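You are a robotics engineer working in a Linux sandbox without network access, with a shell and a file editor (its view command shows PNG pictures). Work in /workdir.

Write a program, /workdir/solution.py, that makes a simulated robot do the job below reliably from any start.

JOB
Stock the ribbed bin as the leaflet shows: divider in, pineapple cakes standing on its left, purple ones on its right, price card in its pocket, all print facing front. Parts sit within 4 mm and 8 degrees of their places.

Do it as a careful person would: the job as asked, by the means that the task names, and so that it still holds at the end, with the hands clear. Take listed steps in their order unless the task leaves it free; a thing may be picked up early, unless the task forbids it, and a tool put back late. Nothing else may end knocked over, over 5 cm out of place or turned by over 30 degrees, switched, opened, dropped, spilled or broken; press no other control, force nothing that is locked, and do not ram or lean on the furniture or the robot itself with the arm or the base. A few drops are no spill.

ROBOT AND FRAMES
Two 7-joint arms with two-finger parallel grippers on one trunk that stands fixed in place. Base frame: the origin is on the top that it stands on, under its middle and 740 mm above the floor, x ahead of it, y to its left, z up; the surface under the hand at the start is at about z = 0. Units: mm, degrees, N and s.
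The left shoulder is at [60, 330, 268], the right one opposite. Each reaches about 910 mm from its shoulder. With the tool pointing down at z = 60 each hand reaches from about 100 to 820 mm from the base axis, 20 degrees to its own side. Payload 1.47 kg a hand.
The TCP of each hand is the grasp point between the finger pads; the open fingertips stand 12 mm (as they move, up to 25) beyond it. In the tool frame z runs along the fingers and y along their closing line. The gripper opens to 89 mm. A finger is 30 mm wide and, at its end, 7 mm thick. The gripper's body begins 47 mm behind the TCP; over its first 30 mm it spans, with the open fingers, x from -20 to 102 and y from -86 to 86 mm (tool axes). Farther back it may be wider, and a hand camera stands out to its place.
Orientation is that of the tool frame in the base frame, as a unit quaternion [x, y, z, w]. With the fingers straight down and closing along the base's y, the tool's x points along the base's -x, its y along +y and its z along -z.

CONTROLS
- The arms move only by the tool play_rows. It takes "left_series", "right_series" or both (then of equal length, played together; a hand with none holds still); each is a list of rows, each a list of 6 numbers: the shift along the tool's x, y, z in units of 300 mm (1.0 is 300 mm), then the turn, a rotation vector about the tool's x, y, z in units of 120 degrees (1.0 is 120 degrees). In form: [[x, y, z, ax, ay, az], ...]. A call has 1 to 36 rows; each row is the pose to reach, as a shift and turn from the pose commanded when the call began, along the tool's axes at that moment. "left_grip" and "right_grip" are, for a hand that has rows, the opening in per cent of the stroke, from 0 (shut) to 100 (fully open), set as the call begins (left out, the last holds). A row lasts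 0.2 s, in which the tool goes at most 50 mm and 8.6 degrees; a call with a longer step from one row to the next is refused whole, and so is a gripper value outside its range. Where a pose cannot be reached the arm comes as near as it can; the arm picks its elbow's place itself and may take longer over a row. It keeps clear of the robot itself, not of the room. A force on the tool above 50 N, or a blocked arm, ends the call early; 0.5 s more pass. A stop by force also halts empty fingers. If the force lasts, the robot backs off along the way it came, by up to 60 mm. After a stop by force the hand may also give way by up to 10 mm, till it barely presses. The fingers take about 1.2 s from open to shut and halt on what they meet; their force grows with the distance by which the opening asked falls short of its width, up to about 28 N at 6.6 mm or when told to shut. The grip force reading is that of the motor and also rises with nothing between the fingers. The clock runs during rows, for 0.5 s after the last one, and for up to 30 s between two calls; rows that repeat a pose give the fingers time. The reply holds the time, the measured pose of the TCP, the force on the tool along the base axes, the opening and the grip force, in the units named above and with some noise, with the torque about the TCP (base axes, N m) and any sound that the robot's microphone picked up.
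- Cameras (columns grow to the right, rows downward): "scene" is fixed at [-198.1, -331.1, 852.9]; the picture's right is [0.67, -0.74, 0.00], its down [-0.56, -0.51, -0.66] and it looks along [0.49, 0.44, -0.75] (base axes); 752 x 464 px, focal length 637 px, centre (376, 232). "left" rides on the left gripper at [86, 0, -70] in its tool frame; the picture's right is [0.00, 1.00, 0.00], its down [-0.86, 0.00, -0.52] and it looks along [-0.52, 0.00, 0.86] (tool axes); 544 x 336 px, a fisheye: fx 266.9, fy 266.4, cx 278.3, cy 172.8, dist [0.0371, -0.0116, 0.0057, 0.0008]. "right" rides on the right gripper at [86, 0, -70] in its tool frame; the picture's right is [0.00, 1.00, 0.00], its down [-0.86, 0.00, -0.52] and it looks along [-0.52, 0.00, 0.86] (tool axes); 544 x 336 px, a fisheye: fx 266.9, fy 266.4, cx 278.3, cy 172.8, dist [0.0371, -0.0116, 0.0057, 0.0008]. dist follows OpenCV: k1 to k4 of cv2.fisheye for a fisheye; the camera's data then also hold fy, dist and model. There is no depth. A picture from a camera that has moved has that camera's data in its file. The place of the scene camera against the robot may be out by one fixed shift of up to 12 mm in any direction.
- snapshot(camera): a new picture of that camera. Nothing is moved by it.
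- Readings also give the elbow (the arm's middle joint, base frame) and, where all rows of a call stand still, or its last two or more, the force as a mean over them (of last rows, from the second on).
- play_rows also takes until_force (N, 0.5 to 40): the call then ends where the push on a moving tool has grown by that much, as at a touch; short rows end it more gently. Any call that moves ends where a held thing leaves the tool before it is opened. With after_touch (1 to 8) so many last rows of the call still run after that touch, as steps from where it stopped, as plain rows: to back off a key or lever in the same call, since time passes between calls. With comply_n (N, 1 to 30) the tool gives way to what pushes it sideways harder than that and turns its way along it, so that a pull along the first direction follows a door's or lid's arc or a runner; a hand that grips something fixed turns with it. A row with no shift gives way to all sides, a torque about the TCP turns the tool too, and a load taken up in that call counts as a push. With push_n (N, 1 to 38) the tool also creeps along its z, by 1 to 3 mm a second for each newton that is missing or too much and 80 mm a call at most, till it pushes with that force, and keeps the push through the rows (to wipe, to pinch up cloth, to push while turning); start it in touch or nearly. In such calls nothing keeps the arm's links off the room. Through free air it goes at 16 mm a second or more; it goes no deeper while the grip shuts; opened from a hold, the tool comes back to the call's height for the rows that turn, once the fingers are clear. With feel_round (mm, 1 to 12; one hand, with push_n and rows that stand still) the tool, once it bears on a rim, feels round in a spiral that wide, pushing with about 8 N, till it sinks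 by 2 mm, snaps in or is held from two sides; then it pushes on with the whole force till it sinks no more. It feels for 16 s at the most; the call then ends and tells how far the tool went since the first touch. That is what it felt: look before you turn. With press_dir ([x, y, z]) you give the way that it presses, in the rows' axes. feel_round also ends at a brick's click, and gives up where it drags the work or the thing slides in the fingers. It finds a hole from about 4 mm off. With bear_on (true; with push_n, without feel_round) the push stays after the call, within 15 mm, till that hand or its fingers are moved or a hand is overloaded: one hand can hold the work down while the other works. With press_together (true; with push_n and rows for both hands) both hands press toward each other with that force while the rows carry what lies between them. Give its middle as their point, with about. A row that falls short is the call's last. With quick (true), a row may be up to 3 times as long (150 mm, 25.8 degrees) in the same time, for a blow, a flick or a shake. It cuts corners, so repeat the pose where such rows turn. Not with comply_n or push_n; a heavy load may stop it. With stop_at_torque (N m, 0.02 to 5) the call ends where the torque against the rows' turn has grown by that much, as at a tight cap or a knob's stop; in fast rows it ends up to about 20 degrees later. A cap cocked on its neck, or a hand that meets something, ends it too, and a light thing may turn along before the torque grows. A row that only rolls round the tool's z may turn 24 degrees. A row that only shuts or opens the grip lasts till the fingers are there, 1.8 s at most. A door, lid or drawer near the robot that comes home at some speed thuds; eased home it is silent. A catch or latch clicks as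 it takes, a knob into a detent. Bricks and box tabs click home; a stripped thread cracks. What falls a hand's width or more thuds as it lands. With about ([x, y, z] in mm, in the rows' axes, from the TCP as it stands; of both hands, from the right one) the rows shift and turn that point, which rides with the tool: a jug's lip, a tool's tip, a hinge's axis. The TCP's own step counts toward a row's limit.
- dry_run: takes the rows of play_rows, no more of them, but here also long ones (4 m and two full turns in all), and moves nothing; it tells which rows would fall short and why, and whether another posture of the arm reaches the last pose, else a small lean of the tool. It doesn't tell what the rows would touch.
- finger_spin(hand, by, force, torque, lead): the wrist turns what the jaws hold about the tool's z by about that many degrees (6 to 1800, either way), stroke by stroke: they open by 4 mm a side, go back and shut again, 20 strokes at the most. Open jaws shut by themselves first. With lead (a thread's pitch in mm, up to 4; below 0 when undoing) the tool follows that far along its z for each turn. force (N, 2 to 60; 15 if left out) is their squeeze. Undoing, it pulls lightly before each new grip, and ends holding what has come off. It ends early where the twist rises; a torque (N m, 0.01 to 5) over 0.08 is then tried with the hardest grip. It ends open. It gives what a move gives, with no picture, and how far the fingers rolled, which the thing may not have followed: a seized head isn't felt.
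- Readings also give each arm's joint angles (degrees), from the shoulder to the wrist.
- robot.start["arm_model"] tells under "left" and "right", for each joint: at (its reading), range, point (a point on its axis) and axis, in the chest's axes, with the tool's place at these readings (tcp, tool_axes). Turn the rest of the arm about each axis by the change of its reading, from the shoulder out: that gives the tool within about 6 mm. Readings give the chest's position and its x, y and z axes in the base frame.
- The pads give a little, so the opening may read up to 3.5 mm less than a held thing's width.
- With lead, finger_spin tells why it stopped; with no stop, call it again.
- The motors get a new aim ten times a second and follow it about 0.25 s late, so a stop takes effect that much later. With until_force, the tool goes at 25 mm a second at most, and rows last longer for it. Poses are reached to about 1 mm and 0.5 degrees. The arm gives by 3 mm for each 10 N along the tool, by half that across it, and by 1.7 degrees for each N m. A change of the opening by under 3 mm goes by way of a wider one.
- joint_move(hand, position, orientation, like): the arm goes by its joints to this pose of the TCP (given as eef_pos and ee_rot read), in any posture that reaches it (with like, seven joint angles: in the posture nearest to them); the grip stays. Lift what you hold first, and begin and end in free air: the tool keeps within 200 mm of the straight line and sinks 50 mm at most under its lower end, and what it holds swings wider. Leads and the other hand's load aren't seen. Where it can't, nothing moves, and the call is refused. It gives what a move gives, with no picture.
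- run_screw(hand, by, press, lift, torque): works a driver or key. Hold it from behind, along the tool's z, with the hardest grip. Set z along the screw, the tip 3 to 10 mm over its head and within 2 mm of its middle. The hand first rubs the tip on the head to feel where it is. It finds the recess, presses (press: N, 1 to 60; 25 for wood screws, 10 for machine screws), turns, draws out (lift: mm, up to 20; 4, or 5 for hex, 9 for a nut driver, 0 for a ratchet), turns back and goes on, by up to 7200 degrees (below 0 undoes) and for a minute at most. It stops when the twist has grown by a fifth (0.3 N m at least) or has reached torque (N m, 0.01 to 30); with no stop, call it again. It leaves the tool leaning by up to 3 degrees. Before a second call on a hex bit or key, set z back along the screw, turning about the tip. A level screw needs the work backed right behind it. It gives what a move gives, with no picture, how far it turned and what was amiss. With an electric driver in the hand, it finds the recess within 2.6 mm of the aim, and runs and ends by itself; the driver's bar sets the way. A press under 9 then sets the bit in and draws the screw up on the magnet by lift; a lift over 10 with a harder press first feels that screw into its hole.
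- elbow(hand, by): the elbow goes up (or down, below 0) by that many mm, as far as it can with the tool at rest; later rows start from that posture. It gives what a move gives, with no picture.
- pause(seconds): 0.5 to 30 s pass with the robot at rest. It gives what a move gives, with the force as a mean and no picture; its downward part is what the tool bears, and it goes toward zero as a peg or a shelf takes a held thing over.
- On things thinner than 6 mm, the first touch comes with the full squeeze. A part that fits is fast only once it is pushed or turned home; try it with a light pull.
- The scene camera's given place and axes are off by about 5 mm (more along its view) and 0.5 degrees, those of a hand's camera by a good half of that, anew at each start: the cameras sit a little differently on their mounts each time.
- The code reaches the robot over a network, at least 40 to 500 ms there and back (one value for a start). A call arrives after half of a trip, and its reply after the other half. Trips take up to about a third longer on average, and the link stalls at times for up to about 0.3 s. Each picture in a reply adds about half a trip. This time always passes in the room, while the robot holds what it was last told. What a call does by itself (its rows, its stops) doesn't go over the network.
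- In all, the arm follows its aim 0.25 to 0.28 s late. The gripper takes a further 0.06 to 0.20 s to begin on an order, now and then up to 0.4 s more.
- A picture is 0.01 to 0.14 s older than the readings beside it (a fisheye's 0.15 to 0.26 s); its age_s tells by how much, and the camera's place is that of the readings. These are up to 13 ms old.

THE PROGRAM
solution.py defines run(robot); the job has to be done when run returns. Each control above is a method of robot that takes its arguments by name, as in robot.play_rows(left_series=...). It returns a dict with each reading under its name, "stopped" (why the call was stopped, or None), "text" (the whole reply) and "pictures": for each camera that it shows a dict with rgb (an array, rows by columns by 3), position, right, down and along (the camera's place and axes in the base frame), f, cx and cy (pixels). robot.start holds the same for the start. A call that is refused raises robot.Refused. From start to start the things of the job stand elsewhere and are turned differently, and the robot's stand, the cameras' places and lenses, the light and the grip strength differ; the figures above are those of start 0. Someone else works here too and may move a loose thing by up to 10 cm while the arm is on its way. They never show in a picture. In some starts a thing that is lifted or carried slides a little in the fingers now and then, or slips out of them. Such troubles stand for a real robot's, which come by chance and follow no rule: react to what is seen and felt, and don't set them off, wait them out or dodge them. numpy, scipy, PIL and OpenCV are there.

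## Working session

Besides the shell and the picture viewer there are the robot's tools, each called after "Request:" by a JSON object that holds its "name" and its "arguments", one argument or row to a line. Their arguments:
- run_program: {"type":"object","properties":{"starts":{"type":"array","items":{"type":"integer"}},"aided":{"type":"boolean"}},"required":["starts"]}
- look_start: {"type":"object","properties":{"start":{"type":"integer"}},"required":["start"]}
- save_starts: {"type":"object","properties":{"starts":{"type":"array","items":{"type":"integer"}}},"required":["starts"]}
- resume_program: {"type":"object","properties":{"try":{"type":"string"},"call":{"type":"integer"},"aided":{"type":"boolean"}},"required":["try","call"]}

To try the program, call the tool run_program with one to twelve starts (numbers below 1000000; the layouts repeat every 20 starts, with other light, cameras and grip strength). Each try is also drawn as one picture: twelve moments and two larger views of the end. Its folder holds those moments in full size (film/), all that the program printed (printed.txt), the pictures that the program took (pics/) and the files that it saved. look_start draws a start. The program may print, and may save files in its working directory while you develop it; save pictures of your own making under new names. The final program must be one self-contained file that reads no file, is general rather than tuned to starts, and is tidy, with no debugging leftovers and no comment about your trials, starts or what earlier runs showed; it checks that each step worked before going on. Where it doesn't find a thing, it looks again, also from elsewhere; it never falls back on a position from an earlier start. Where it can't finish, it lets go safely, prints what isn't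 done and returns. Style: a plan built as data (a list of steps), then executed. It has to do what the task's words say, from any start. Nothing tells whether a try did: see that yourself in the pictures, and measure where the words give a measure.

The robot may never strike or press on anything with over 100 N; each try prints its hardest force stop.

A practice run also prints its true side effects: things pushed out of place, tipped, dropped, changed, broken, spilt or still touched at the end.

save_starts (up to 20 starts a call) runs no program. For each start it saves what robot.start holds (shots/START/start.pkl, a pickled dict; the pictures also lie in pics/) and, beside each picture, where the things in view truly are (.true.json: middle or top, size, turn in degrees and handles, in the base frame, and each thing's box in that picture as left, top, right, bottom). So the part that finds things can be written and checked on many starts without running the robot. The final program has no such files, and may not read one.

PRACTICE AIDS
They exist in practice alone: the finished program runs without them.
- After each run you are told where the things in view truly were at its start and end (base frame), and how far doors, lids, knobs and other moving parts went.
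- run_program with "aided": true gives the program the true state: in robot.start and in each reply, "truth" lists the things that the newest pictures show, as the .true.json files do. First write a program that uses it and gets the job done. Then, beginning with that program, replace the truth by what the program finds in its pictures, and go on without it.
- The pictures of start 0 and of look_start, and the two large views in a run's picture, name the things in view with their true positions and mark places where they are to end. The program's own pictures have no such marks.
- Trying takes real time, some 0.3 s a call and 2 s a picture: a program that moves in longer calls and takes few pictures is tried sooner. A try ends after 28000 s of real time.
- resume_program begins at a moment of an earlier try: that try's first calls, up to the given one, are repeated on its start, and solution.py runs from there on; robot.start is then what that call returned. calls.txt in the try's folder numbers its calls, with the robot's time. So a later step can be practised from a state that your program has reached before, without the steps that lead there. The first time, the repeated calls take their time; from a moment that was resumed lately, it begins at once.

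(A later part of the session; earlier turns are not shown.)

View /workdir/v/a.png

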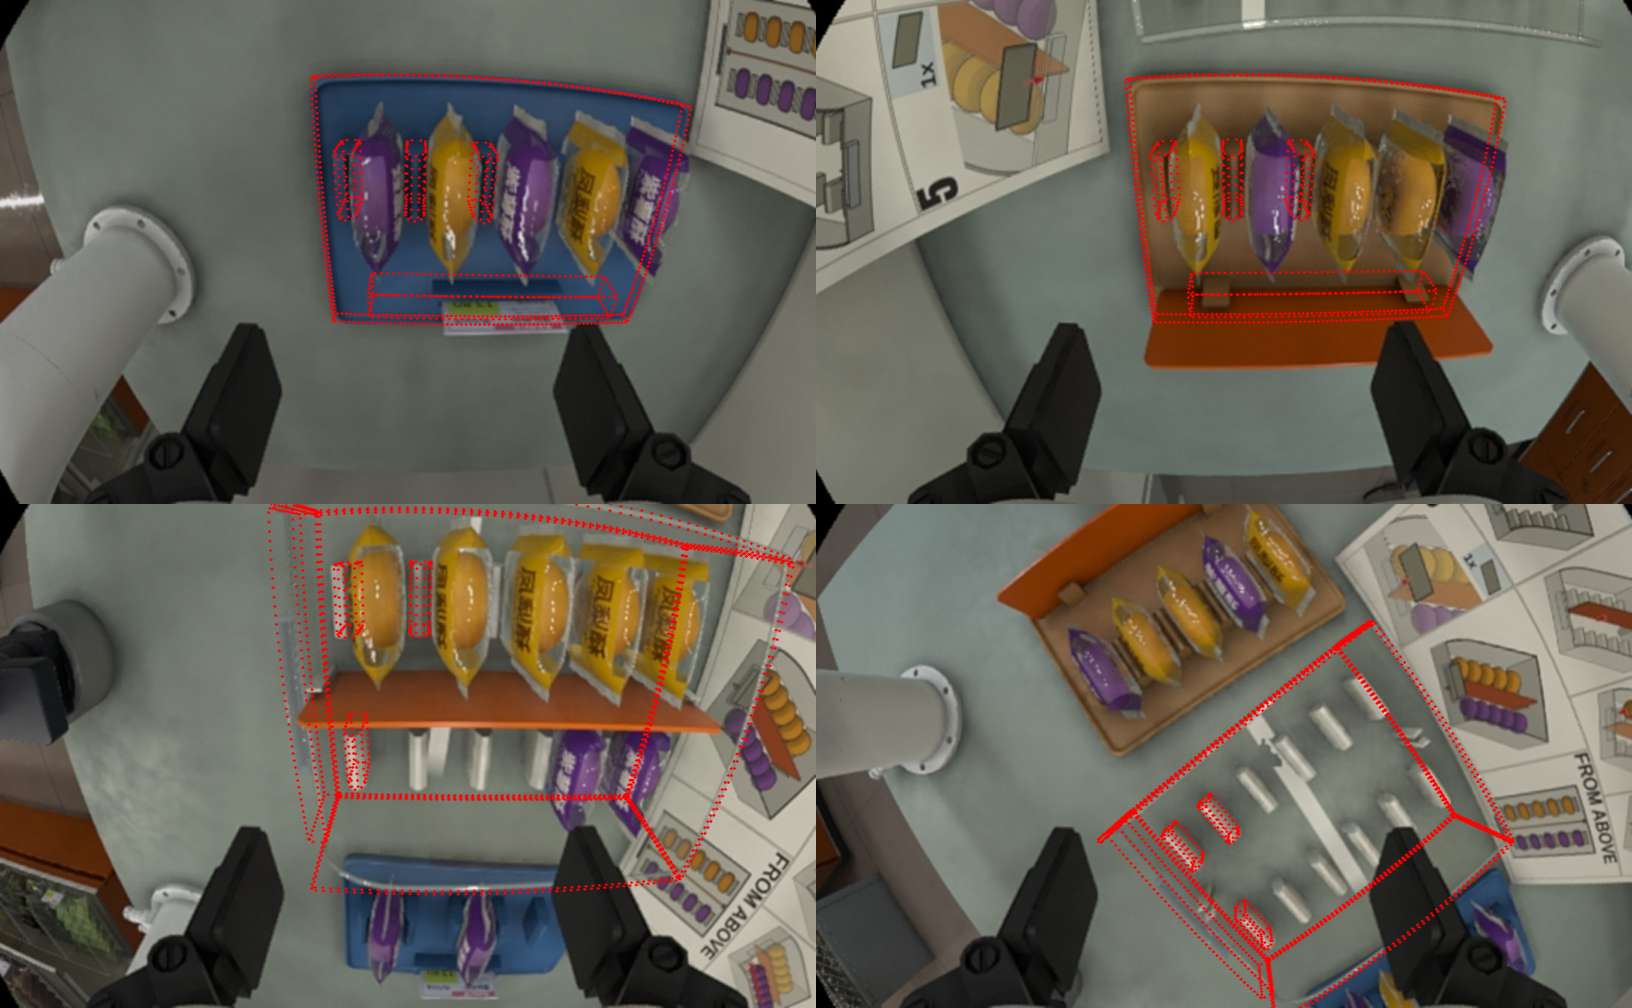

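```bash
cd /workdir/src; wc -l p*.py drop.py spy.py; cat build.sh; cat p1.py p2.py
```

```text
  195 p1.py
  212 p2.py
  252 p3.py
   76 p4.py
  123 p5.py
  332 p6.py
  224 p7.py
   12 p8.py
   20 drop.py
   51 spy.py
 1497 total
#!/bin/bash
# build.sh [extra dev files]: with no arguments the final program
cd /workdir/src; cat p[1-9].py "$@" > /workdir/solution.py; python -m pyflakes /workdir/solution.py 2>/dev/null | head; python -c "import ast;ast.parse(open('/workdir/solution.py').read())"; wc -l /workdir/solution.py
"""Stock the ribbed bin: divider, pineapple cakes, purple cakes, price card.

Lengths are in mm, angles in degrees, and poses are 4 x 4 matrices. The frame of a part has x through
its thickness (the print faces -x), y along its length and z up. The frame of the bin lies under the
middle of its ribs, with x from the card pocket to the back wall and y to its left.
"""
import itertools
from dataclasses import dataclass, replace
from functools import cache, cached_property

import cv2
import numpy as np
from scipy.ndimage import map_coordinates
from scipy.optimize import least_squares, linear_sum_assignment
from scipy.spatial.transform import Rotation


# ---------------------------------------------------------------- poses

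def frame(x=0.0, y=0.0, z=0.0, yaw=0.0, pitch=0.0, roll=0.0):
    pose = np.eye(4)
    pose[:3, :3] = Rotation.from_euler('ZYX', [yaw, pitch, roll], degrees=True).as_matrix()
    pose[:3, 3] = x, y, z
    return pose


def twist(step):
    """The pose of a shift (three numbers) and a rotation vector (three more)."""
    pose = np.eye(4)
    pose[:3, :3] = cv2.Rodrigues(np.radians(np.array(step[3:], float)))[0]
    pose[:3, 3] = step[:3]
    return pose


def between(a, b):
    """The shift and rotation vector that lead from pose a to pose b, along the axes of a."""
    step = np.linalg.inv(a) @ b
    return np.r_[step[:3, 3], Rotation.from_matrix(step[:3, :3]).as_rotvec(degrees=True)]


def carry(pose, points):
    return np.asarray(points, float) @ pose[:3, :3].T + pose[:3, 3]


def local(pose, points):
    return (np.asarray(points, float) - pose[:3, 3]) @ pose[:3, :3]


def at_height(pose, z):
    moved = pose.copy()
    moved[2, 3] = z
    return moved


def raised(pose, by):
    return at_height(pose, pose[2, 3] + by)


def levelled(pose):
    return frame(*pose[:2, 3], 0, yaw_of(pose))


def distance(a, b):
    return np.linalg.norm(a[:3, 3] - b[:3, 3])


def tool(x, y, z, yaw, lean=0.0):
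    """A tool pointing down. At yaw 0 its camera is towards -x; the lean tips its wrist away from the camera."""
    return frame(x, y, z, yaw, 180 + lean)


def wrap(angle):
    return (angle + 180) % 360 - 180


def heading(vector):
    return np.degrees(np.arctan2(vector[1], vector[0]))


def tilt_of(pose):
    """How far a tool is from pointing down."""
    return np.degrees(np.arccos(np.clip(-pose[2, 2], -1, 1)))


def yaw_of(pose):
    return wrap(heading(pose[:, 1]) - 90)


# ---------------------------------------------------------------- shapes

class Prism:
    """A convex outline in x and z, drawn out along y, with points along its edges."""

    def __init__(self, outline, length, spacing=5.0):
        outline = cv2.convexHull(np.float32(outline))[:, 0].astype(float)
        count = len(outline)
        near = np.insert(outline, 1, -length / 2, axis=1)
        far = np.insert(outline, 1, length / 2, axis=1)
        sides = np.cross([0, 1, 0], np.roll(near, -1, 0) - near)
        normals = np.vstack([sides / np.linalg.norm(sides, axis=1, keepdims=True), [0, -1, 0], [0, 1, 0]])
        self.corners = np.vstack([near, far])
        self.normals, self.reach = normals, (self.corners @ normals.T).max(0)
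        samples = []
        for i in range(count):
            j = (i + 1) % count
            for a, b, faces in ((near[i], far[i], [(i - 1) % count, i]), (near[i], near[j], [i, count]),
                                (far[i], far[j], [i, count + 1])):
                upper, lower = sorted(normals[faces], key=lambda normal: -normal[2])
                span = np.linalg.norm(b - a)
                steps = max(1, int(span / spacing))
                samples += [(a + (b - a) * (k + 0.5) / steps, (b - a) / span, upper, lower) for k in range(steps)]
        self.points, self.tangents, self.upper, self.lower = np.array(samples).transpose(1, 0, 2)

    def hides(self, pose, points, eye):
        """Which of the points this solid, standing at the pose, hides from the eye."""
        points = local(pose, points)
        depth = self.reach - 0.15 - points @ self.normals.T
        slope = (local(pose, eye) - points) @ self.normals.T
        crossing = depth / np.where(abs(slope) < 1e-9, 1e-9, slope)
        return np.where(slope < 0, crossing, 0).max(1, initial=0) < np.where(slope >= 0, crossing, 1).min(1, initial=1)

    def distance(self, pose, points):
        """About how far the nearest of the points is outside this solid; below zero if it is inside."""
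        return (local(pose, points) @ self.normals.T - self.reach).max(1).min()


def clearance(these, those):
    """The room between two lists of (solid, pose); below zero where they overlap."""
    room = []
    for solids, others in ((these, those), (those, these)):
        points = np.concatenate([carry(pose, solid.points) for solid, pose in others])
        room += [solid.distance(pose, points) for solid, pose in solids]
    return min(room)


def placed(pose, solids):
    return [(solid, pose @ where) for solid, where in solids]


def box(thickness, length, low, high, spacing=5.0):
    half = thickness / 2
    return Prism([(-half, low), (half, low), (half, high), (-half, high)], length, spacing)


HALF_TURN = frame(yaw=180)
PITCH = 44.0
COLUMN = 54.0
CAKE_RADIUS = 27.3
CAKE_SIZE = np.array([13, CAKE_RADIUS, CAKE_RADIUS])
RIB = Prism([(-6, 3), (6, 3), (6, 34.3), (2.2, 41.1), (-2.2, 41.1), (-6, 34.3)], 42.7)
RIBS = [frame((k - 2.5) * PITCH, side * COLUMN) for k in range(6) for side in (1, -1)]
GUIDE = box(11, 12, 0, 58)
TRAY = box(270, 200, 0, 11.4, spacing=4)
PACK = Prism([(-3, -37), (3, -37), (15, -22), (15, 22), (3, 38), (-3, 38), (-15, 22), (-15, -22)], 98)
DIVIDER = box(3, 252, -44, 44)
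CARD = box(2, 90, -27, 27, spacing=3)


@cache
def hand(gap):
    """The solids of a gripper in its tool frame."""
    inner, tip = gap / 2, 25 - 13 * (gap / 89) ** 2.5
    knuckle = (49 + 0.4 * gap, -44 - 24 * (gap / 89) ** 2)
    finger = Prism([(inner, tip), (inner + 7, tip), (inner + 12, tip - 9), (inner + 12, tip - 42), (inner, tip - 42)], 32)
    link = Prism([(inner + 2, tip - 42), (inner + 12, tip - 38), knuckle, (45, -85), (30, -50)], 26, spacing=8)
    body = Prism([(-22, -47), (22, -47), (37, -160), (-37, -160)], 102, spacing=12)
    camera = Prism([(-58, -125), (-58, -81), (75, -66), (102, -64), (108, -100), (35, -130)], 38, spacing=12)
    return ([(solid, frame(yaw=yaw)) for solid in (finger, link) for yaw in (90, -90)]
            + [(solid, frame()) for solid in (body, camera, box(90, 90, -330, -160, spacing=30))])


def bulge(y, z):
    """Half the thickness of a pack at a point of its face."""
    return 14.5 * (1 - (abs(y) / 45) ** 2.6).clip(0) * np.sqrt((1 - (z / 37) ** 2).clip(0))


@dataclass(frozen=True)
class Kind:
    """How parts of one kind are shaped and handled."""
    solid: Prism
    middle: float       # height of its middle over its lower edge
    grip: float         # height of the TCP over its middle
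    widths: tuple       # gaps that the shut fingers may read when they hold it
    opening: float      # gap of the fingers round it
    offsets: tuple      # where along its length it may be held
    leans: tuple        # how far the tool may lean along its length
    sag: float          # how far it may have slid down in the fingers and still count as home when it touches


CAKES = {'pineapple': COLUMN, 'purple': -COLUMN}
KINDS = {
    'divider': Kind(DIVIDER, 44, 26, (1, 6), 22, (0,), (0,), 25),
    'card': Kind(CARD, 27, 28, (0.8, 5), 18, (22, -22), (0, 15, 30), 13),
    **dict.fromkeys(CAKES, Kind(PACK, 37, 30, (24, 34), 33.5, (0,), (0, 15, 30), 22)),
}


# ---------------------------------------------------------------- pictures

def ramp(value, low, high):
    return np.clip((value - low) / (high - low), 0, 1)


@dataclass
class Lens:
    """What is learnt about one camera: the colour that it gives the table, and how it sits off its mount."""
    table: np.ndarray = None
    mount: tuple = (0.0,) * 6
    known: bool = False


class View:
    """One picture, with the means to project points into it and to tell its colours apart."""

    def __init__(self, picture, lens):
        self.picture, self.lens = picture, lens
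        left, _, right = np.linalg.svd(np.array([picture['right'], picture['down'], picture['along']], float).T)
        self.nominal = frame(*picture['position'])
        self.nominal[:3, :3] = left @ right
        self.rgb = picture['rgb'].astype(np.float32)
        if lens.table is None:
            lens.table = self.table_colour()

    def table_colour(self):
        pixels = self.rgb.reshape(-1, 3)
        pixels = pixels[(pixels.min(1) > 30) & (pixels.max(1) < 1.45 * pixels.min(1))]
        colour = np.median(pixels, 0)
        for _ in range(5):
            tint = np.log(pixels / colour)
            tint = abs(tint - tint.mean(1, keepdims=True)).max(1)
            colour = np.median(pixels[tint <= max(0.04, np.percentile(tint, 20))], 0)
        return colour

    @property
    def pose(self):
        return self.nominal @ twist(self.lens.mount)

    @property
    def eye(self):
        return self.pose[:3, 3]

    def project(self, points):
        picture, ray = self.picture, local(self.pose, points)
        radius = np.hypot(ray[..., 0], ray[..., 1]) + 1e-9
        angle = np.arctan2(radius, ray[..., 2])
        if 'dist' in picture:
            bent = angle * np.polyval([*picture['dist'][::-1], 1], angle ** 2)
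        else:
            bent = np.tan(np.minimum(angle, 1.4))
        focal = [picture['f'], picture.get('fy', picture['f'])]
        return ray[..., :2] * (bent / radius)[..., None] * focal + [picture['cx'], picture['cy']]

    def inside(self, pixels, margin=2):
        return ((pixels >= margin) & (pixels <= np.array(self.rgb.shape[1::-1]) - 1 - margin)).all(-1)

    def sample(self, name, points):
        """A map's values where the points show; zero outside the picture."""
        pixels = self.project(points).astype(np.float32)
        flat = pixels.reshape(-1, pixels.shape[-2], 2)
        return cv2.remap(self.maps[name], flat, None, cv2.INTER_LINEAR).reshape(pixels.shape[:-1])

    @cached_property
    def maps(self):
        """Maps of the picture, each high where its namesake shows."""
        red, green, blue = cv2.split((cv2.GaussianBlur(self.rgb, (0, 0), 0.6) + 2) / self.lens.table.astype(np.float32))
        total = red + green + blue
        warm, cool = (red - green) / total, (blue - (red + green) / 2) / total
        lit = ramp(np.maximum(red, blue), 0.2, 0.3)
        strength = np.hypot(warm, cool)
        hue = np.degrees(np.arctan2(cool, warm)) + 28 * strength

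        def hues(low, high, soft=3):
            return ramp(hue, low - soft, low + soft) * ramp(hue, high + soft, high - soft) * lit

        maps = {
            'light': total / 3,
            'cool': cool * lit,
            'divider edge': red - green,
            'card edge': total / 3,
            'blue edge': (blue - red) * 1.5,
            'brown edge': red - blue,
            'pineapple cake': red - 0.7 * blue,
            'purple cake': 1.5 * red - 1.6 * green + 0.5 * blue,
            'grey': ramp(strength, 0.07, 0.04) * ramp(total, 1.2, 1.6),
            'blue': hues(103, 142) * ramp(strength, 0.03, 0.16),
            'brown': hues(-53, -39) * ramp(strength, 0.04, 0.15) * ramp(strength, 0.31, 0.26),
            'purple': hues(18, 80) * ramp(strength, 0.04, 0.12),
            'pineapple': hues(-72, -42, 2) * ramp(strength - 0.014 * (hue + 47), 0.22, 0.28) * ramp(strength, 0.08, 0.14),
            'divider': hues(-41, -24, 2) * ramp(warm, 0.14, 0.28),
            'card': ramp(((red + blue) / 2 - green) / total, 0.008, 0.018) * ramp(strength, 0.12, 0.08) * ramp(total, 1.6, 2),
            'lime': hues(-108, -84) * ramp(strength, 0.05, 0.15),
            'dark': 1 - lit,
        }
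        relief = maps['light'] / cv2.medianBlur((maps['light'] * 100).clip(1, 255).astype(np.uint8), 31) * 100 - 1
        maps['ridge'] = relief.clip(-0.15, 0.15) / 0.15 * maps['grey']
        for tray in ('blue', 'brown'):
            maps[tray + ' tray'] = maps[tray] - maps['grey']
        return {name: values.astype(np.float32) for name, values in maps.items()}


# ---------------------------------------------------------------- finding things

MOUNT_DOUBT = (2, 2, 3, 0.15, 0.15, 0.15)


def search(view, marks, centre, reach, yaws, cell=2.5):
    """Coarse poses of an upright thing, best first. Marks are level patches: (map, z, weight, x, y, dx, dy)."""
    size = int(max(np.hypot(abs(x) + dx / 2, abs(y) + dy / 2) for *_, x, y, dx, dy in marks) / cell) + 1
    steps = np.arange(-size - int(reach / cell), size + int(reach / cell) + 1) * cell
    grid = np.stack(np.meshgrid(steps + centre[0], steps + centre[1]), -1)
    layers = {key: view.sample(key[0], np.insert(grid, 2, key[1], axis=2)) for key in {mark[:2] for mark in marks}}
    found = []
    for yaw in yaws:
        stencils = {key: np.zeros((2 * size + 1,) * 2, np.float32) for key in layers}
        for name, z, weight, x, y, dx, dy in marks:
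            corners = carry(frame(yaw=yaw), [(x + i * dx / 2, y + j * dy / 2, 0)
                                             for i, j in ((-1, -1), (1, -1), (1, 1), (-1, 1))])
            cv2.fillConvexPoly(stencils[name, z], np.int32((corners[:, :2] / cell + size) * 16), weight, shift=4)
        score = sum(cv2.matchTemplate(layers[key], stencils[key], cv2.TM_CCORR) for key in layers)
        _, best, _, (i, j) = cv2.minMaxLoc(score)
        total = sum(abs(stencil).sum() for stencil in stencils.values())
        found.append((best / total, frame(*grid[j + size, i + size], 0, yaw)))
    return sorted(found, key=lambda entry: -entry[0])


def edge_points(view, solid, pose, name, blockers):
    """Points on a solid's edges that the view should show, each with a point along and a point inside the edge."""
    sight = local(pose, view.eye) - solid.points
    sight /= np.linalg.norm(sight, axis=1, keepdims=True)
    upper, lower = (sight * solid.upper).sum(1) > 0.03, (sight * solid.lower).sum(1) > 0.03
    inward = -solid.upper - solid.lower
    shown = upper != lower
    if name == 'light' and solid is RIB:
        shown = upper & (solid.upper[:, 2] > 0.1)
        inward = solid.upper * (solid.upper * solid.lower).sum(1, keepdims=True) - solid.lower
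    points = carry(pose, np.stack([solid.points, solid.points + solid.tangents / 10, solid.points + inward / 10], 1)[shown])
    for blocker, where in blockers:
        points = points[~blocker.hides(where, points[:, 0], view.eye)]
    return points[view.inside(view.project(points[:, 0]), 4)]


def match_edges(view, name, points, span):
    """Where the map rises most steeply across each edge point: (pixels, normals, weights, usable)."""
    here, along, inner = view.project(points).transpose(1, 0, 2)
    normal = (along - here)[:, ::-1] * [-1, 1]
    normal *= (np.sign((normal * (inner - here)).sum(1)) / np.linalg.norm(normal, axis=1).clip(1e-9))[:, None]
    steps = np.arange(-span - 1, span + 1.01, 0.25)
    across = (here[:, None] + steps[:, None] * normal[:, None]).transpose(2, 0, 1)[::-1]
    profile = map_coordinates(view.maps[name], across, order=1, mode='nearest')
    rise = profile[:, 8:] - profile[:, :-8]
    peak = rise.argmax(1)
    index, rows = peak.clip(1, rise.shape[1] - 2), np.arange(len(peak))
    before, top, after = rise[rows, index - 1], rise[rows, index], rise[rows, index + 1]
    offset = steps[index + 4] + 0.125 * (before - after) / np.minimum(before - 2 * top + after, -1e-6)
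    full = 0.2
    weight = np.where((peak == index) & (top > full / 4), np.minimum(top / full, 1), 0)
    usable = map_coordinates(view.maps['dark'], across, order=1, mode='nearest').max(1) < 0.5
    return here + offset[:, None].clip(-span, span) * normal, normal, weight, usable


def tame(misfit, scale):
    """Misfits, shrunk where they exceed the scale so that stray matches count for little."""
    return np.sign(misfit) * scale * np.sqrt(np.log1p((misfit / scale) ** 2))


def fit_edges(views, solids, pose, slack, blockers=(), fixed=(), spans=(7, 4, 2.5, 1.5), lens=None):
    """Lay a thing's edges onto the views. Returns its pose and the share of edges borne out, both lengthwise and across.

    solids are (solid, pose in the thing, map); blockers ride with the thing and fixed ones stand in the room.
    slack is the doubt in each of the pose's six freedoms. With a lens, its mount is fitted as well.
    """
    slack = np.array(slack, float)
    free = np.flatnonzero(slack)
    doubt = np.r_[slack[free], MOUNT_DOUBT if lens else []]
    guess = np.r_[np.zeros(len(free)), lens.mount if lens else []]

    def posed(numbers):
        step = np.zeros(6)
        step[free] = numbers[:len(free)]
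        if lens:
            lens.mount = numbers[len(free):]
        return pose @ twist(step)

    def misfit(numbers):
        now = posed(numbers)
        return np.concatenate([((view.project(carry(now, points)) - pixels) * normal).sum(1)
                               for view, points, pixels, normal in matches])

    for span in spans:
        now, matches, weights, axes = posed(guess), [], [], []
        hiding = placed(now, blockers) + list(fixed)
        for view, name in itertools.product(views, sorted({name for *_, name in solids})):
            points = np.concatenate([edge_points(view, solid, now @ where, name, ())
                                     for solid, where, its in solids if its == name])
            for solid, where in hiding:
                points = points[~solid.hides(where, points[:, 0], view.eye)]
            pixels, normal, weight, usable = match_edges(view, name, points, span)
            matches.append((view, local(now, points[usable, 0]), pixels[usable], normal[usable]))
            weights.append(weight[usable])
            axes.append(abs((points[usable, 1] - points[usable, 0]) @ now[:3, :3]).argmax(1))
        weights, axes = np.concatenate(weights), np.concatenate(axes)
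        if np.count_nonzero(weights) < 12:
            return pose, 0.0
        guess = least_squares(lambda numbers: np.r_[tame(misfit(numbers) * weights, 0.15 * span + 0.1), 0.5 * numbers / doubt],
                              guess, x_scale=doubt, xtol=1e-4, ftol=1e-4).x
    borne, main = (abs(misfit(guess)) < 0.8) & (weights > 0), axes == np.bincount(axes).argmax()
    return posed(guess), min(borne[group].sum() / max(group.sum(), 10) for group in (main, ~main))
```

```bash
cd /workdir/src; cat p3.py p4.py
```

```text
ON_TABLE = (5, 5, 0, 0, 0, 3)
LOOSELY_ON_TABLE = (5, 5, 5, 0.3, 0.3, 3)
RIB_MARKS = ([('ridge', 38, -0.3, 0, side * COLUMN, 330, 44) for side in (1, -1)]
             + [('ridge', 38, 1.0, rib[0, 3], rib[1, 3], 8, 42) for rib in RIBS])


@dataclass(eq=False)
class Part:
    """A divider, pack or card, and its pose in the bin or tray that holds it."""
    name: str
    holder: 'Holder'
    seat: np.ndarray
    certainty: float = 0.0      # how clearly the print has been seen on the side where the seat has it
    done: bool = False

    @property
    def kind(self):
        return KINDS[self.name]

    @property
    def pose(self):
        return self.holder.pose @ self.seat

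    @property
    def solid(self):
        return self.kind.solid, self.pose


class Holder:
    """A bin or tray that stands on the table."""

    def __init__(self, name, parts):
        self.name, self.all_parts, self.pose = name, parts, None

    @property
    def parts(self):
        return [part for part in self.all_parts if part.holder is self]

    @property
    def blockers(self):
        return [(part.kind.solid, part.seat) for part in self.parts]

    @property
    def solids(self):
        return placed(self.pose, self.body + [(RIB, rib) for rib in self.ribs]) + [part.solid for part in self.parts]

    def fit(self, view, pose, fixed):
        """The pose near the given one that best suits the view, and the share of its edges that the view bears out."""
        slack = ON_TABLE if view.lens.known else LOOSELY_ON_TABLE
        return fit_edges([view], self.edges, pose, slack, self.blockers, fixed, spans=(6, 4, 3, 2, 1.5))

    def seek(self, view, centre, reach, fixed=()):
        """The pose at which the view shows it, anywhere within reach of the centre, or None."""
        yaws = np.arange(-90, 90, 3) + (0 if self.pose is None else yaw_of(self.pose))
        for _, pose in search(view, self.marks, centre, reach, yaws)[:3]:
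            pose, share = self.fit(view, pose, fixed)
            if share > 0.4:
                return pose
        return None

    def follow(self, view, fixed=()):
        """Bring its pose up to date. False if the view doesn't show it near where it was."""
        pose, share = self.fit(view, self.pose, fixed)
        moved = abs(between(self.pose, pose)).max()
        if moved > 8 or share < (0.33 if moved < 3 else 0.5):
            return False
        self.pose = pose
        return True

    def orient(self, views):
        """Tell its two ends apart. False if the views leave that open."""
        turned = self.pose @ HALF_TURN
        lead = sum(self.sign(view, self.pose) - self.sign(view, turned) for view in views)
        if lead < -0.5:
            self.pose = turned
        return abs(lead) > 0.5

    def free_seats(self):
        """The poses, facing either way, at which a pack could stand in one of its empty slots."""
        return [slot @ turn for slot in self.slots if not self.part_at(slot) for turn in (frame(), HALF_TURN)]

    def part_at(self, seat):
        return next((part for part in self.parts if distance(part.seat, seat) < 20), None)

    def take_stock(self, views):
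        """Make the list of its parts agree with the views."""
        for place in [dict.fromkeys(CAKES, slot) for slot in self.slots] + self.stands:
            shares = {name: [colour_at(view, name, self.pose @ seat) for view in views] for name, seat in place.items()}
            share, name = max((np.mean(seen) if name in CAKES else max(seen), name) for name, seen in shares.items())
            part = self.part_at(place[name])
            if part and (share < 0.5 or part.name != name):
                part.holder = part = None
            if share >= 0.5:
                self.examine(part or self.add(name, place[name]), views)

    def examine(self, part, views):
        """Note which way the print of a part faces."""
        part.certainty += facing(views, part.name, part.pose)
        if part.certainty < 0:
            part.seat, part.certainty = part.seat @ HALF_TURN, -part.certainty

    def add(self, name, seat):
        self.all_parts.append(Part(name, self, seat))
        return self.all_parts[-1]


class Tray(Holder):
    """A tray, with x along its rack and y towards the side that the rack is on."""

    middle = 35
    slots = [frame(k * PITCH, 35, 45) for k in range(-2, 3)]
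    stands = [{'divider': frame(0, -66, 52, -90), 'card': frame(0, -65, 37, -90)}]
    ribs = [frame((k - 2.5) * PITCH, 35, 4) for k in range(6)]
    body = [(TRAY, frame(z=-2)), (box(200, 22, 0, 30), frame(0, -66))]

    def __init__(self, colour, parts):
        super().__init__(colour + ' tray', parts)
        self.edges = [(TRAY, frame(), colour + ' edge')]
        self.marks = [(self.name, 10, -1, 0, 0, 300, 230), (self.name, 10, 1, 0, 0, 270, 200)]

    def sign(self, view, pose):
        """How clearly the view shows packs on the side where this pose has the rack."""
        return sum(colour_at(view, name, pose @ slot) for name in CAKES for slot in self.slots) / len(self.slots)

    def examine(self, part, views):
        """Also note where along its stand the divider or the card is."""
        super().examine(part, views)
        if part.name not in CAKES:
            hiding = [other.solid for other in self.parts if other is not part]
            pose, share = fit_edges(views, [(part.kind.solid, frame(), part.name + ' edge')], part.pose,
                                    (0.5, 5, 1, 0.3, 2, 0.3), fixed=hiding)
            if share > 0.4:
                part.seat = part.seat @ frame(y=local(part.pose, pose[:3, 3])[1])


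class Bin(Holder):
    """The ribbed bin."""

    middle = 0
    slots = [frame(k * PITCH, y, 41) for y in CAKES.values() for k in range(2, -3, -1)]
    guides, pocket = frame(-4, 0, 48, 90), frame(-139.3, 0, 65)
    stands = [{'divider': guides}, {'card': pocket}]
    ribs = RIBS
    body = [(box(258, 219, 0, 4), frame(-4)), (box(13, 219, 0, 60), frame(-138)), (box(3, 219, 0, 105), frame(125)),
            *[(box(258, 3, 0, 105), frame(-4, y)) for y in (109.5, -109.5)]]

    def __init__(self, parts):
        super().__init__('bin', parts)

    @property
    def edges(self):
        return ([(RIB, rib, 'light') for rib in RIBS]
                + [(DIVIDER, part.seat, 'divider edge') for part in self.parts if part.name == 'divider'])

    @property
    def blockers(self):
        return super().blockers + [(RIB, rib) for rib in RIBS] + [(GUIDE, frame(x)) for x in (-127, 119)]

    @property
    def marks(self):
        marks = list(RIB_MARKS)
        for part in self.parts:
            x, y = part.seat[:2, 3]
            if part.name == 'divider':
                marks += [('divider', z, weight, x, y, length, 5)
                          for z in (60, 88) for weight, length in ((-2, 330), (2, 252))]
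            elif part.name in CAKES:
                marks.append((part.name, 60, 0.4, x, y, 22, 50))
        return marks

    @staticmethod
    def sign(view, pose):
        """How clearly the view shows the bluish card pocket at the end where this pose has it."""
        def tint(x, across):
            points = carry(pose, [(x, y, 54) for y in across])
            return np.median(view.sample('cool', points)) if view.inside(view.project(points)).all() else np.nan

        along, beside = np.arange(-40, 41, 5), np.r_[-75:-55:3, 57:76:3]
        strip = np.mean([tint(x, along) for x in (-142, -139, -136)])
        return np.nan_to_num((strip - np.max([tint(-160, along), tint(-139, beside)])) / 0.02)

    def calibrate(self, views, poses):
        """Fit a camera's mount and the bin's pose to views of the empty bin, given the pose that each shows."""
        lens, corners = views[0].lens, np.concatenate([carry(rib, RIB.corners) for rib in RIBS])
        start = levelled(poses[0])
        shown = [view.project(carry(pose, corners)) for view, pose in zip(views, poses)]

        def misfit(numbers):
            lens.mount = numbers[3:]
            points = carry(start @ frame(*numbers[:2], 0, numbers[2]), corners)
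            return np.concatenate([(view.project(points) - pixels).ravel() for view, pixels in zip(views, shown)]
                                  + [numbers[3:] / MOUNT_DOUBT])

        numbers = least_squares(misfit, np.zeros(9)).x
        lens.mount, lens.known = numbers[3:], True
        self.pose, share = fit_edges(views, self.edges, start @ frame(*numbers[:2], 0, numbers[2]), ON_TABLE,
                                     self.blockers, spans=(2.5, 1.5, 1.5), lens=lens)
        return share


def patch(x, ys, zs):
    return [(x, y, z) for y in ys for z in zs]


def colour_at(view, name, pose):
    """How much of a part's colour the view shows where it would be at this pose."""
    points = {
        'divider': patch(0, range(-110, 111, 10), (30, 36, 41)),
        'card': patch(0, range(-38, 39, 4), range(8, 24, 3)),
    }.get(name, [(x, y, 20) for x in range(-6, 7, 2) for y in range(-18, 19, 3)])
    return view.sample(name, carry(pose, points)).mean()


def printed(view, name, pose):
    """How much the front of a part at this pose looks printed (above zero) or plain (below); zero if hidden."""
    in_front = ramp(-local(pose, view.eye)[0], 10, 60)
    if name not in CAKES:
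        lime = view.sample('lime', carry(pose, patch(-1, range(-38, -9, 3), range(-10, 1, 2)))).mean()
        return (lime - 0.3) * in_front * (name == 'card')
    y, z = np.meshgrid(np.arange(-22.0, 23), np.arange(15.0, 25))
    points = carry(pose, np.dstack([-bulge(y, z), y, z]))
    light = view.sample('light', points)
    if light.min() == 0 or view.sample('dark', points).mean() > 0.3:
        return 0.0
    return np.log(abs(light[:, 2:] - light[:, :-2]).mean() / np.median(light) / 0.06) * in_front


def facing(views, name, pose):
    """Above zero if the part at this pose has its print on the front, below zero if on the back."""
    return sum(printed(view, name, pose) - printed(view, name, pose @ HALF_TURN) for view in views)


def cake_offset(view, name, pose):
    """How far along its length a pack stands off this pose, by the two ends of its cake; None if they don't show."""
    _, aside, above = local(pose, view.eye)
    offsets = np.arange(-14, 14.1, 0.25)
    shifts = np.array([[(x, y, 0) for x in range(-8, 9)] for y in offsets])

    def level(point):
        return view.sample(name + ' cake', carry(pose, point + shifts))

    steps = []
    for end in (1, -1):
        angle = np.arctan2(above, aside) + end * np.arccos(CAKE_RADIUS / np.hypot(aside, above))
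        outward = np.array([0, np.cos(angle), np.sin(angle)])
        fall = np.mean([level(outward * (CAKE_RADIUS - d)) - level(outward * (CAKE_RADIUS + d))
                        for d in (0.5, 1, 1.5, 2)], 0)
        steps.append(np.median(fall, 1).clip(0) / max(np.median(level(0)), 0.2) + 0.01)
    score = np.sqrt(steps[0] * steps[1])
    return offsets[score.argmax()] if score.max() > 0.05 else None


# ---------------------------------------------------------------- finding a fallen pack

def skin():
    """Patches of a pack's film: their middles, their areas as outward vectors, and which are printed or labelled."""
    dy, dz = 7.0, 7.4
    side, y, z = (grid.ravel() for grid in np.meshgrid([-1, 1], np.arange(-5.5, 6) * dy, np.arange(-4.5, 5) * dz))
    areas = np.stack([side * dy * dz, (bulge(y - dy / 2, z) - bulge(y + dy / 2, z)) * dz,
                      (bulge(y, z - dz / 2) - bulge(y, z + dz / 2)) * dy], 1)
    printed = (abs(y) > np.where(side < 0, 28, 33)) | ((z > 0) & ((side < 0) | (z < 30)))
    label = (side > 0) & (abs(y - 14) < 14) & (z < -8)
    return np.stack([side * bulge(y, z), y, z], 1), areas, printed, label


class Sighting:
    """What some views show of a pack that isn't in any known place."""

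    points, areas, printed, label = skin()

    def __init__(self, views, name, others):
        """others are the things that may hide the pack: (solid, pose, whether it has the pack's colour)."""
        self.views, self.random = views, np.random.default_rng(0)
        for view in views:
            colour = cv2.morphologyEx(view.maps[name], cv2.MORPH_CLOSE, np.ones((5, 5)))
            evidence = 2 * colour - 1 + (1 - colour) * view.maps['dark']
            for solid, pose, same in others:
                outline = cv2.convexHull(np.int32(view.project(carry(pose, solid.corners * 1.05))))
                covered = cv2.fillConvexPoly(np.zeros(colour.shape, np.uint8), outline, 1) > 0
                evidence[covered] = 0 if same else evidence[covered].clip(0)
            view.maps['evidence'] = cv2.GaussianBlur(evidence, (0, 0), 1.5)

    def score(self, poses):
        """For each pose, the area of the pack's colour that the views bear out less the area that they deny."""
        turns, middles = poses[:, :3, :3].astype(np.float32), poses[:, None, :3, 3].astype(np.float32)
        points = self.points.astype(np.float32) @ turns.transpose(0, 2, 1) + middles
        total = 200 * points[..., 2].min(1).clip(max=0)
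        for view in self.views:
            sight = (view.eye.astype(np.float32) - middles) @ turns
            sight = sight[:, 0] / np.linalg.norm(sight, axis=2)
            ray, start = sight / CAKE_SIZE, self.points / CAKE_SIZE
            over_cake = (start ** 2).sum(1) - (ray @ start.T) ** 2 / (ray ** 2).sum(1, keepdims=True) < 1
            coloured = (self.printed | over_cake) & ~self.label
            total = total + ((sight @ self.areas.T).clip(0) * coloured * view.sample('evidence', points)).sum(1) / len(self.views)
        return total

    def scatter(self, poses, count, shift, turn):
        """For each pose, that many poses round it, itself first."""
        noise = self.random.normal(size=(len(poses), count, 6)) * np.repeat([shift, np.radians(turn)], 3)
        noise[:, 0] = 0
        steps = np.tile(np.eye(4), (len(poses), count, 1, 1))
        steps[..., :3, :3] = Rotation.from_rotvec(noise[..., 3:].reshape(-1, 3)).as_matrix().reshape(-1, count, 3, 3)
        steps[..., :3, 3] = noise[..., :3]
        return poses[:, None] @ steps

    def climb(self, poses, shifts):
        """The poses, each improved by trying ever smaller steps, best first."""
        for shift in shifts:
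            trials = self.scatter(poses, 24, shift, 2 * shift)
            scores = self.score(trials.reshape(-1, 4, 4)).reshape(len(poses), -1)
            poses = trials[np.arange(len(poses)), scores.argmax(1)]
        return poses[np.argsort(-scores.max(1))]

    def find(self, middle, reach):
        """The likeliest pose of the pack within reach (along x, y and z) of the middle, and its score."""
        grid = np.stack(np.meshgrid(*[np.arange(at - far, at + far + 1, 8) for at, far in zip(middle, reach)]), -1)
        for view in self.views:
            view.maps['blob'] = cv2.blur(view.maps['evidence'], (25, 25))
        colour = sum(view.sample('blob', grid) for view in self.views)
        middles = np.array([frame(*point) for point in grid.reshape(-1, 3)[np.argsort(-colour.ravel())[:150]]])
        poses = self.scatter(middles, 14, 0, 120).reshape(-1, 4, 4)
        poses = self.climb(poses[np.argsort(-self.score(poses))[:30]], np.geomspace(7, 3, 6))
        turns = [frame(yaw=yaw, roll=roll) for yaw in (0, 180) for roll in (0, 90, 180, 270)]
        poses = self.climb((poses[:3, None] @ turns).reshape(-1, 4, 4), np.geomspace(4, 1.5, 6))
        poses = self.climb(poses[:6], np.geomspace(2, 0.4, 12))
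        return poses[0], self.score(poses[:1])[0]
```

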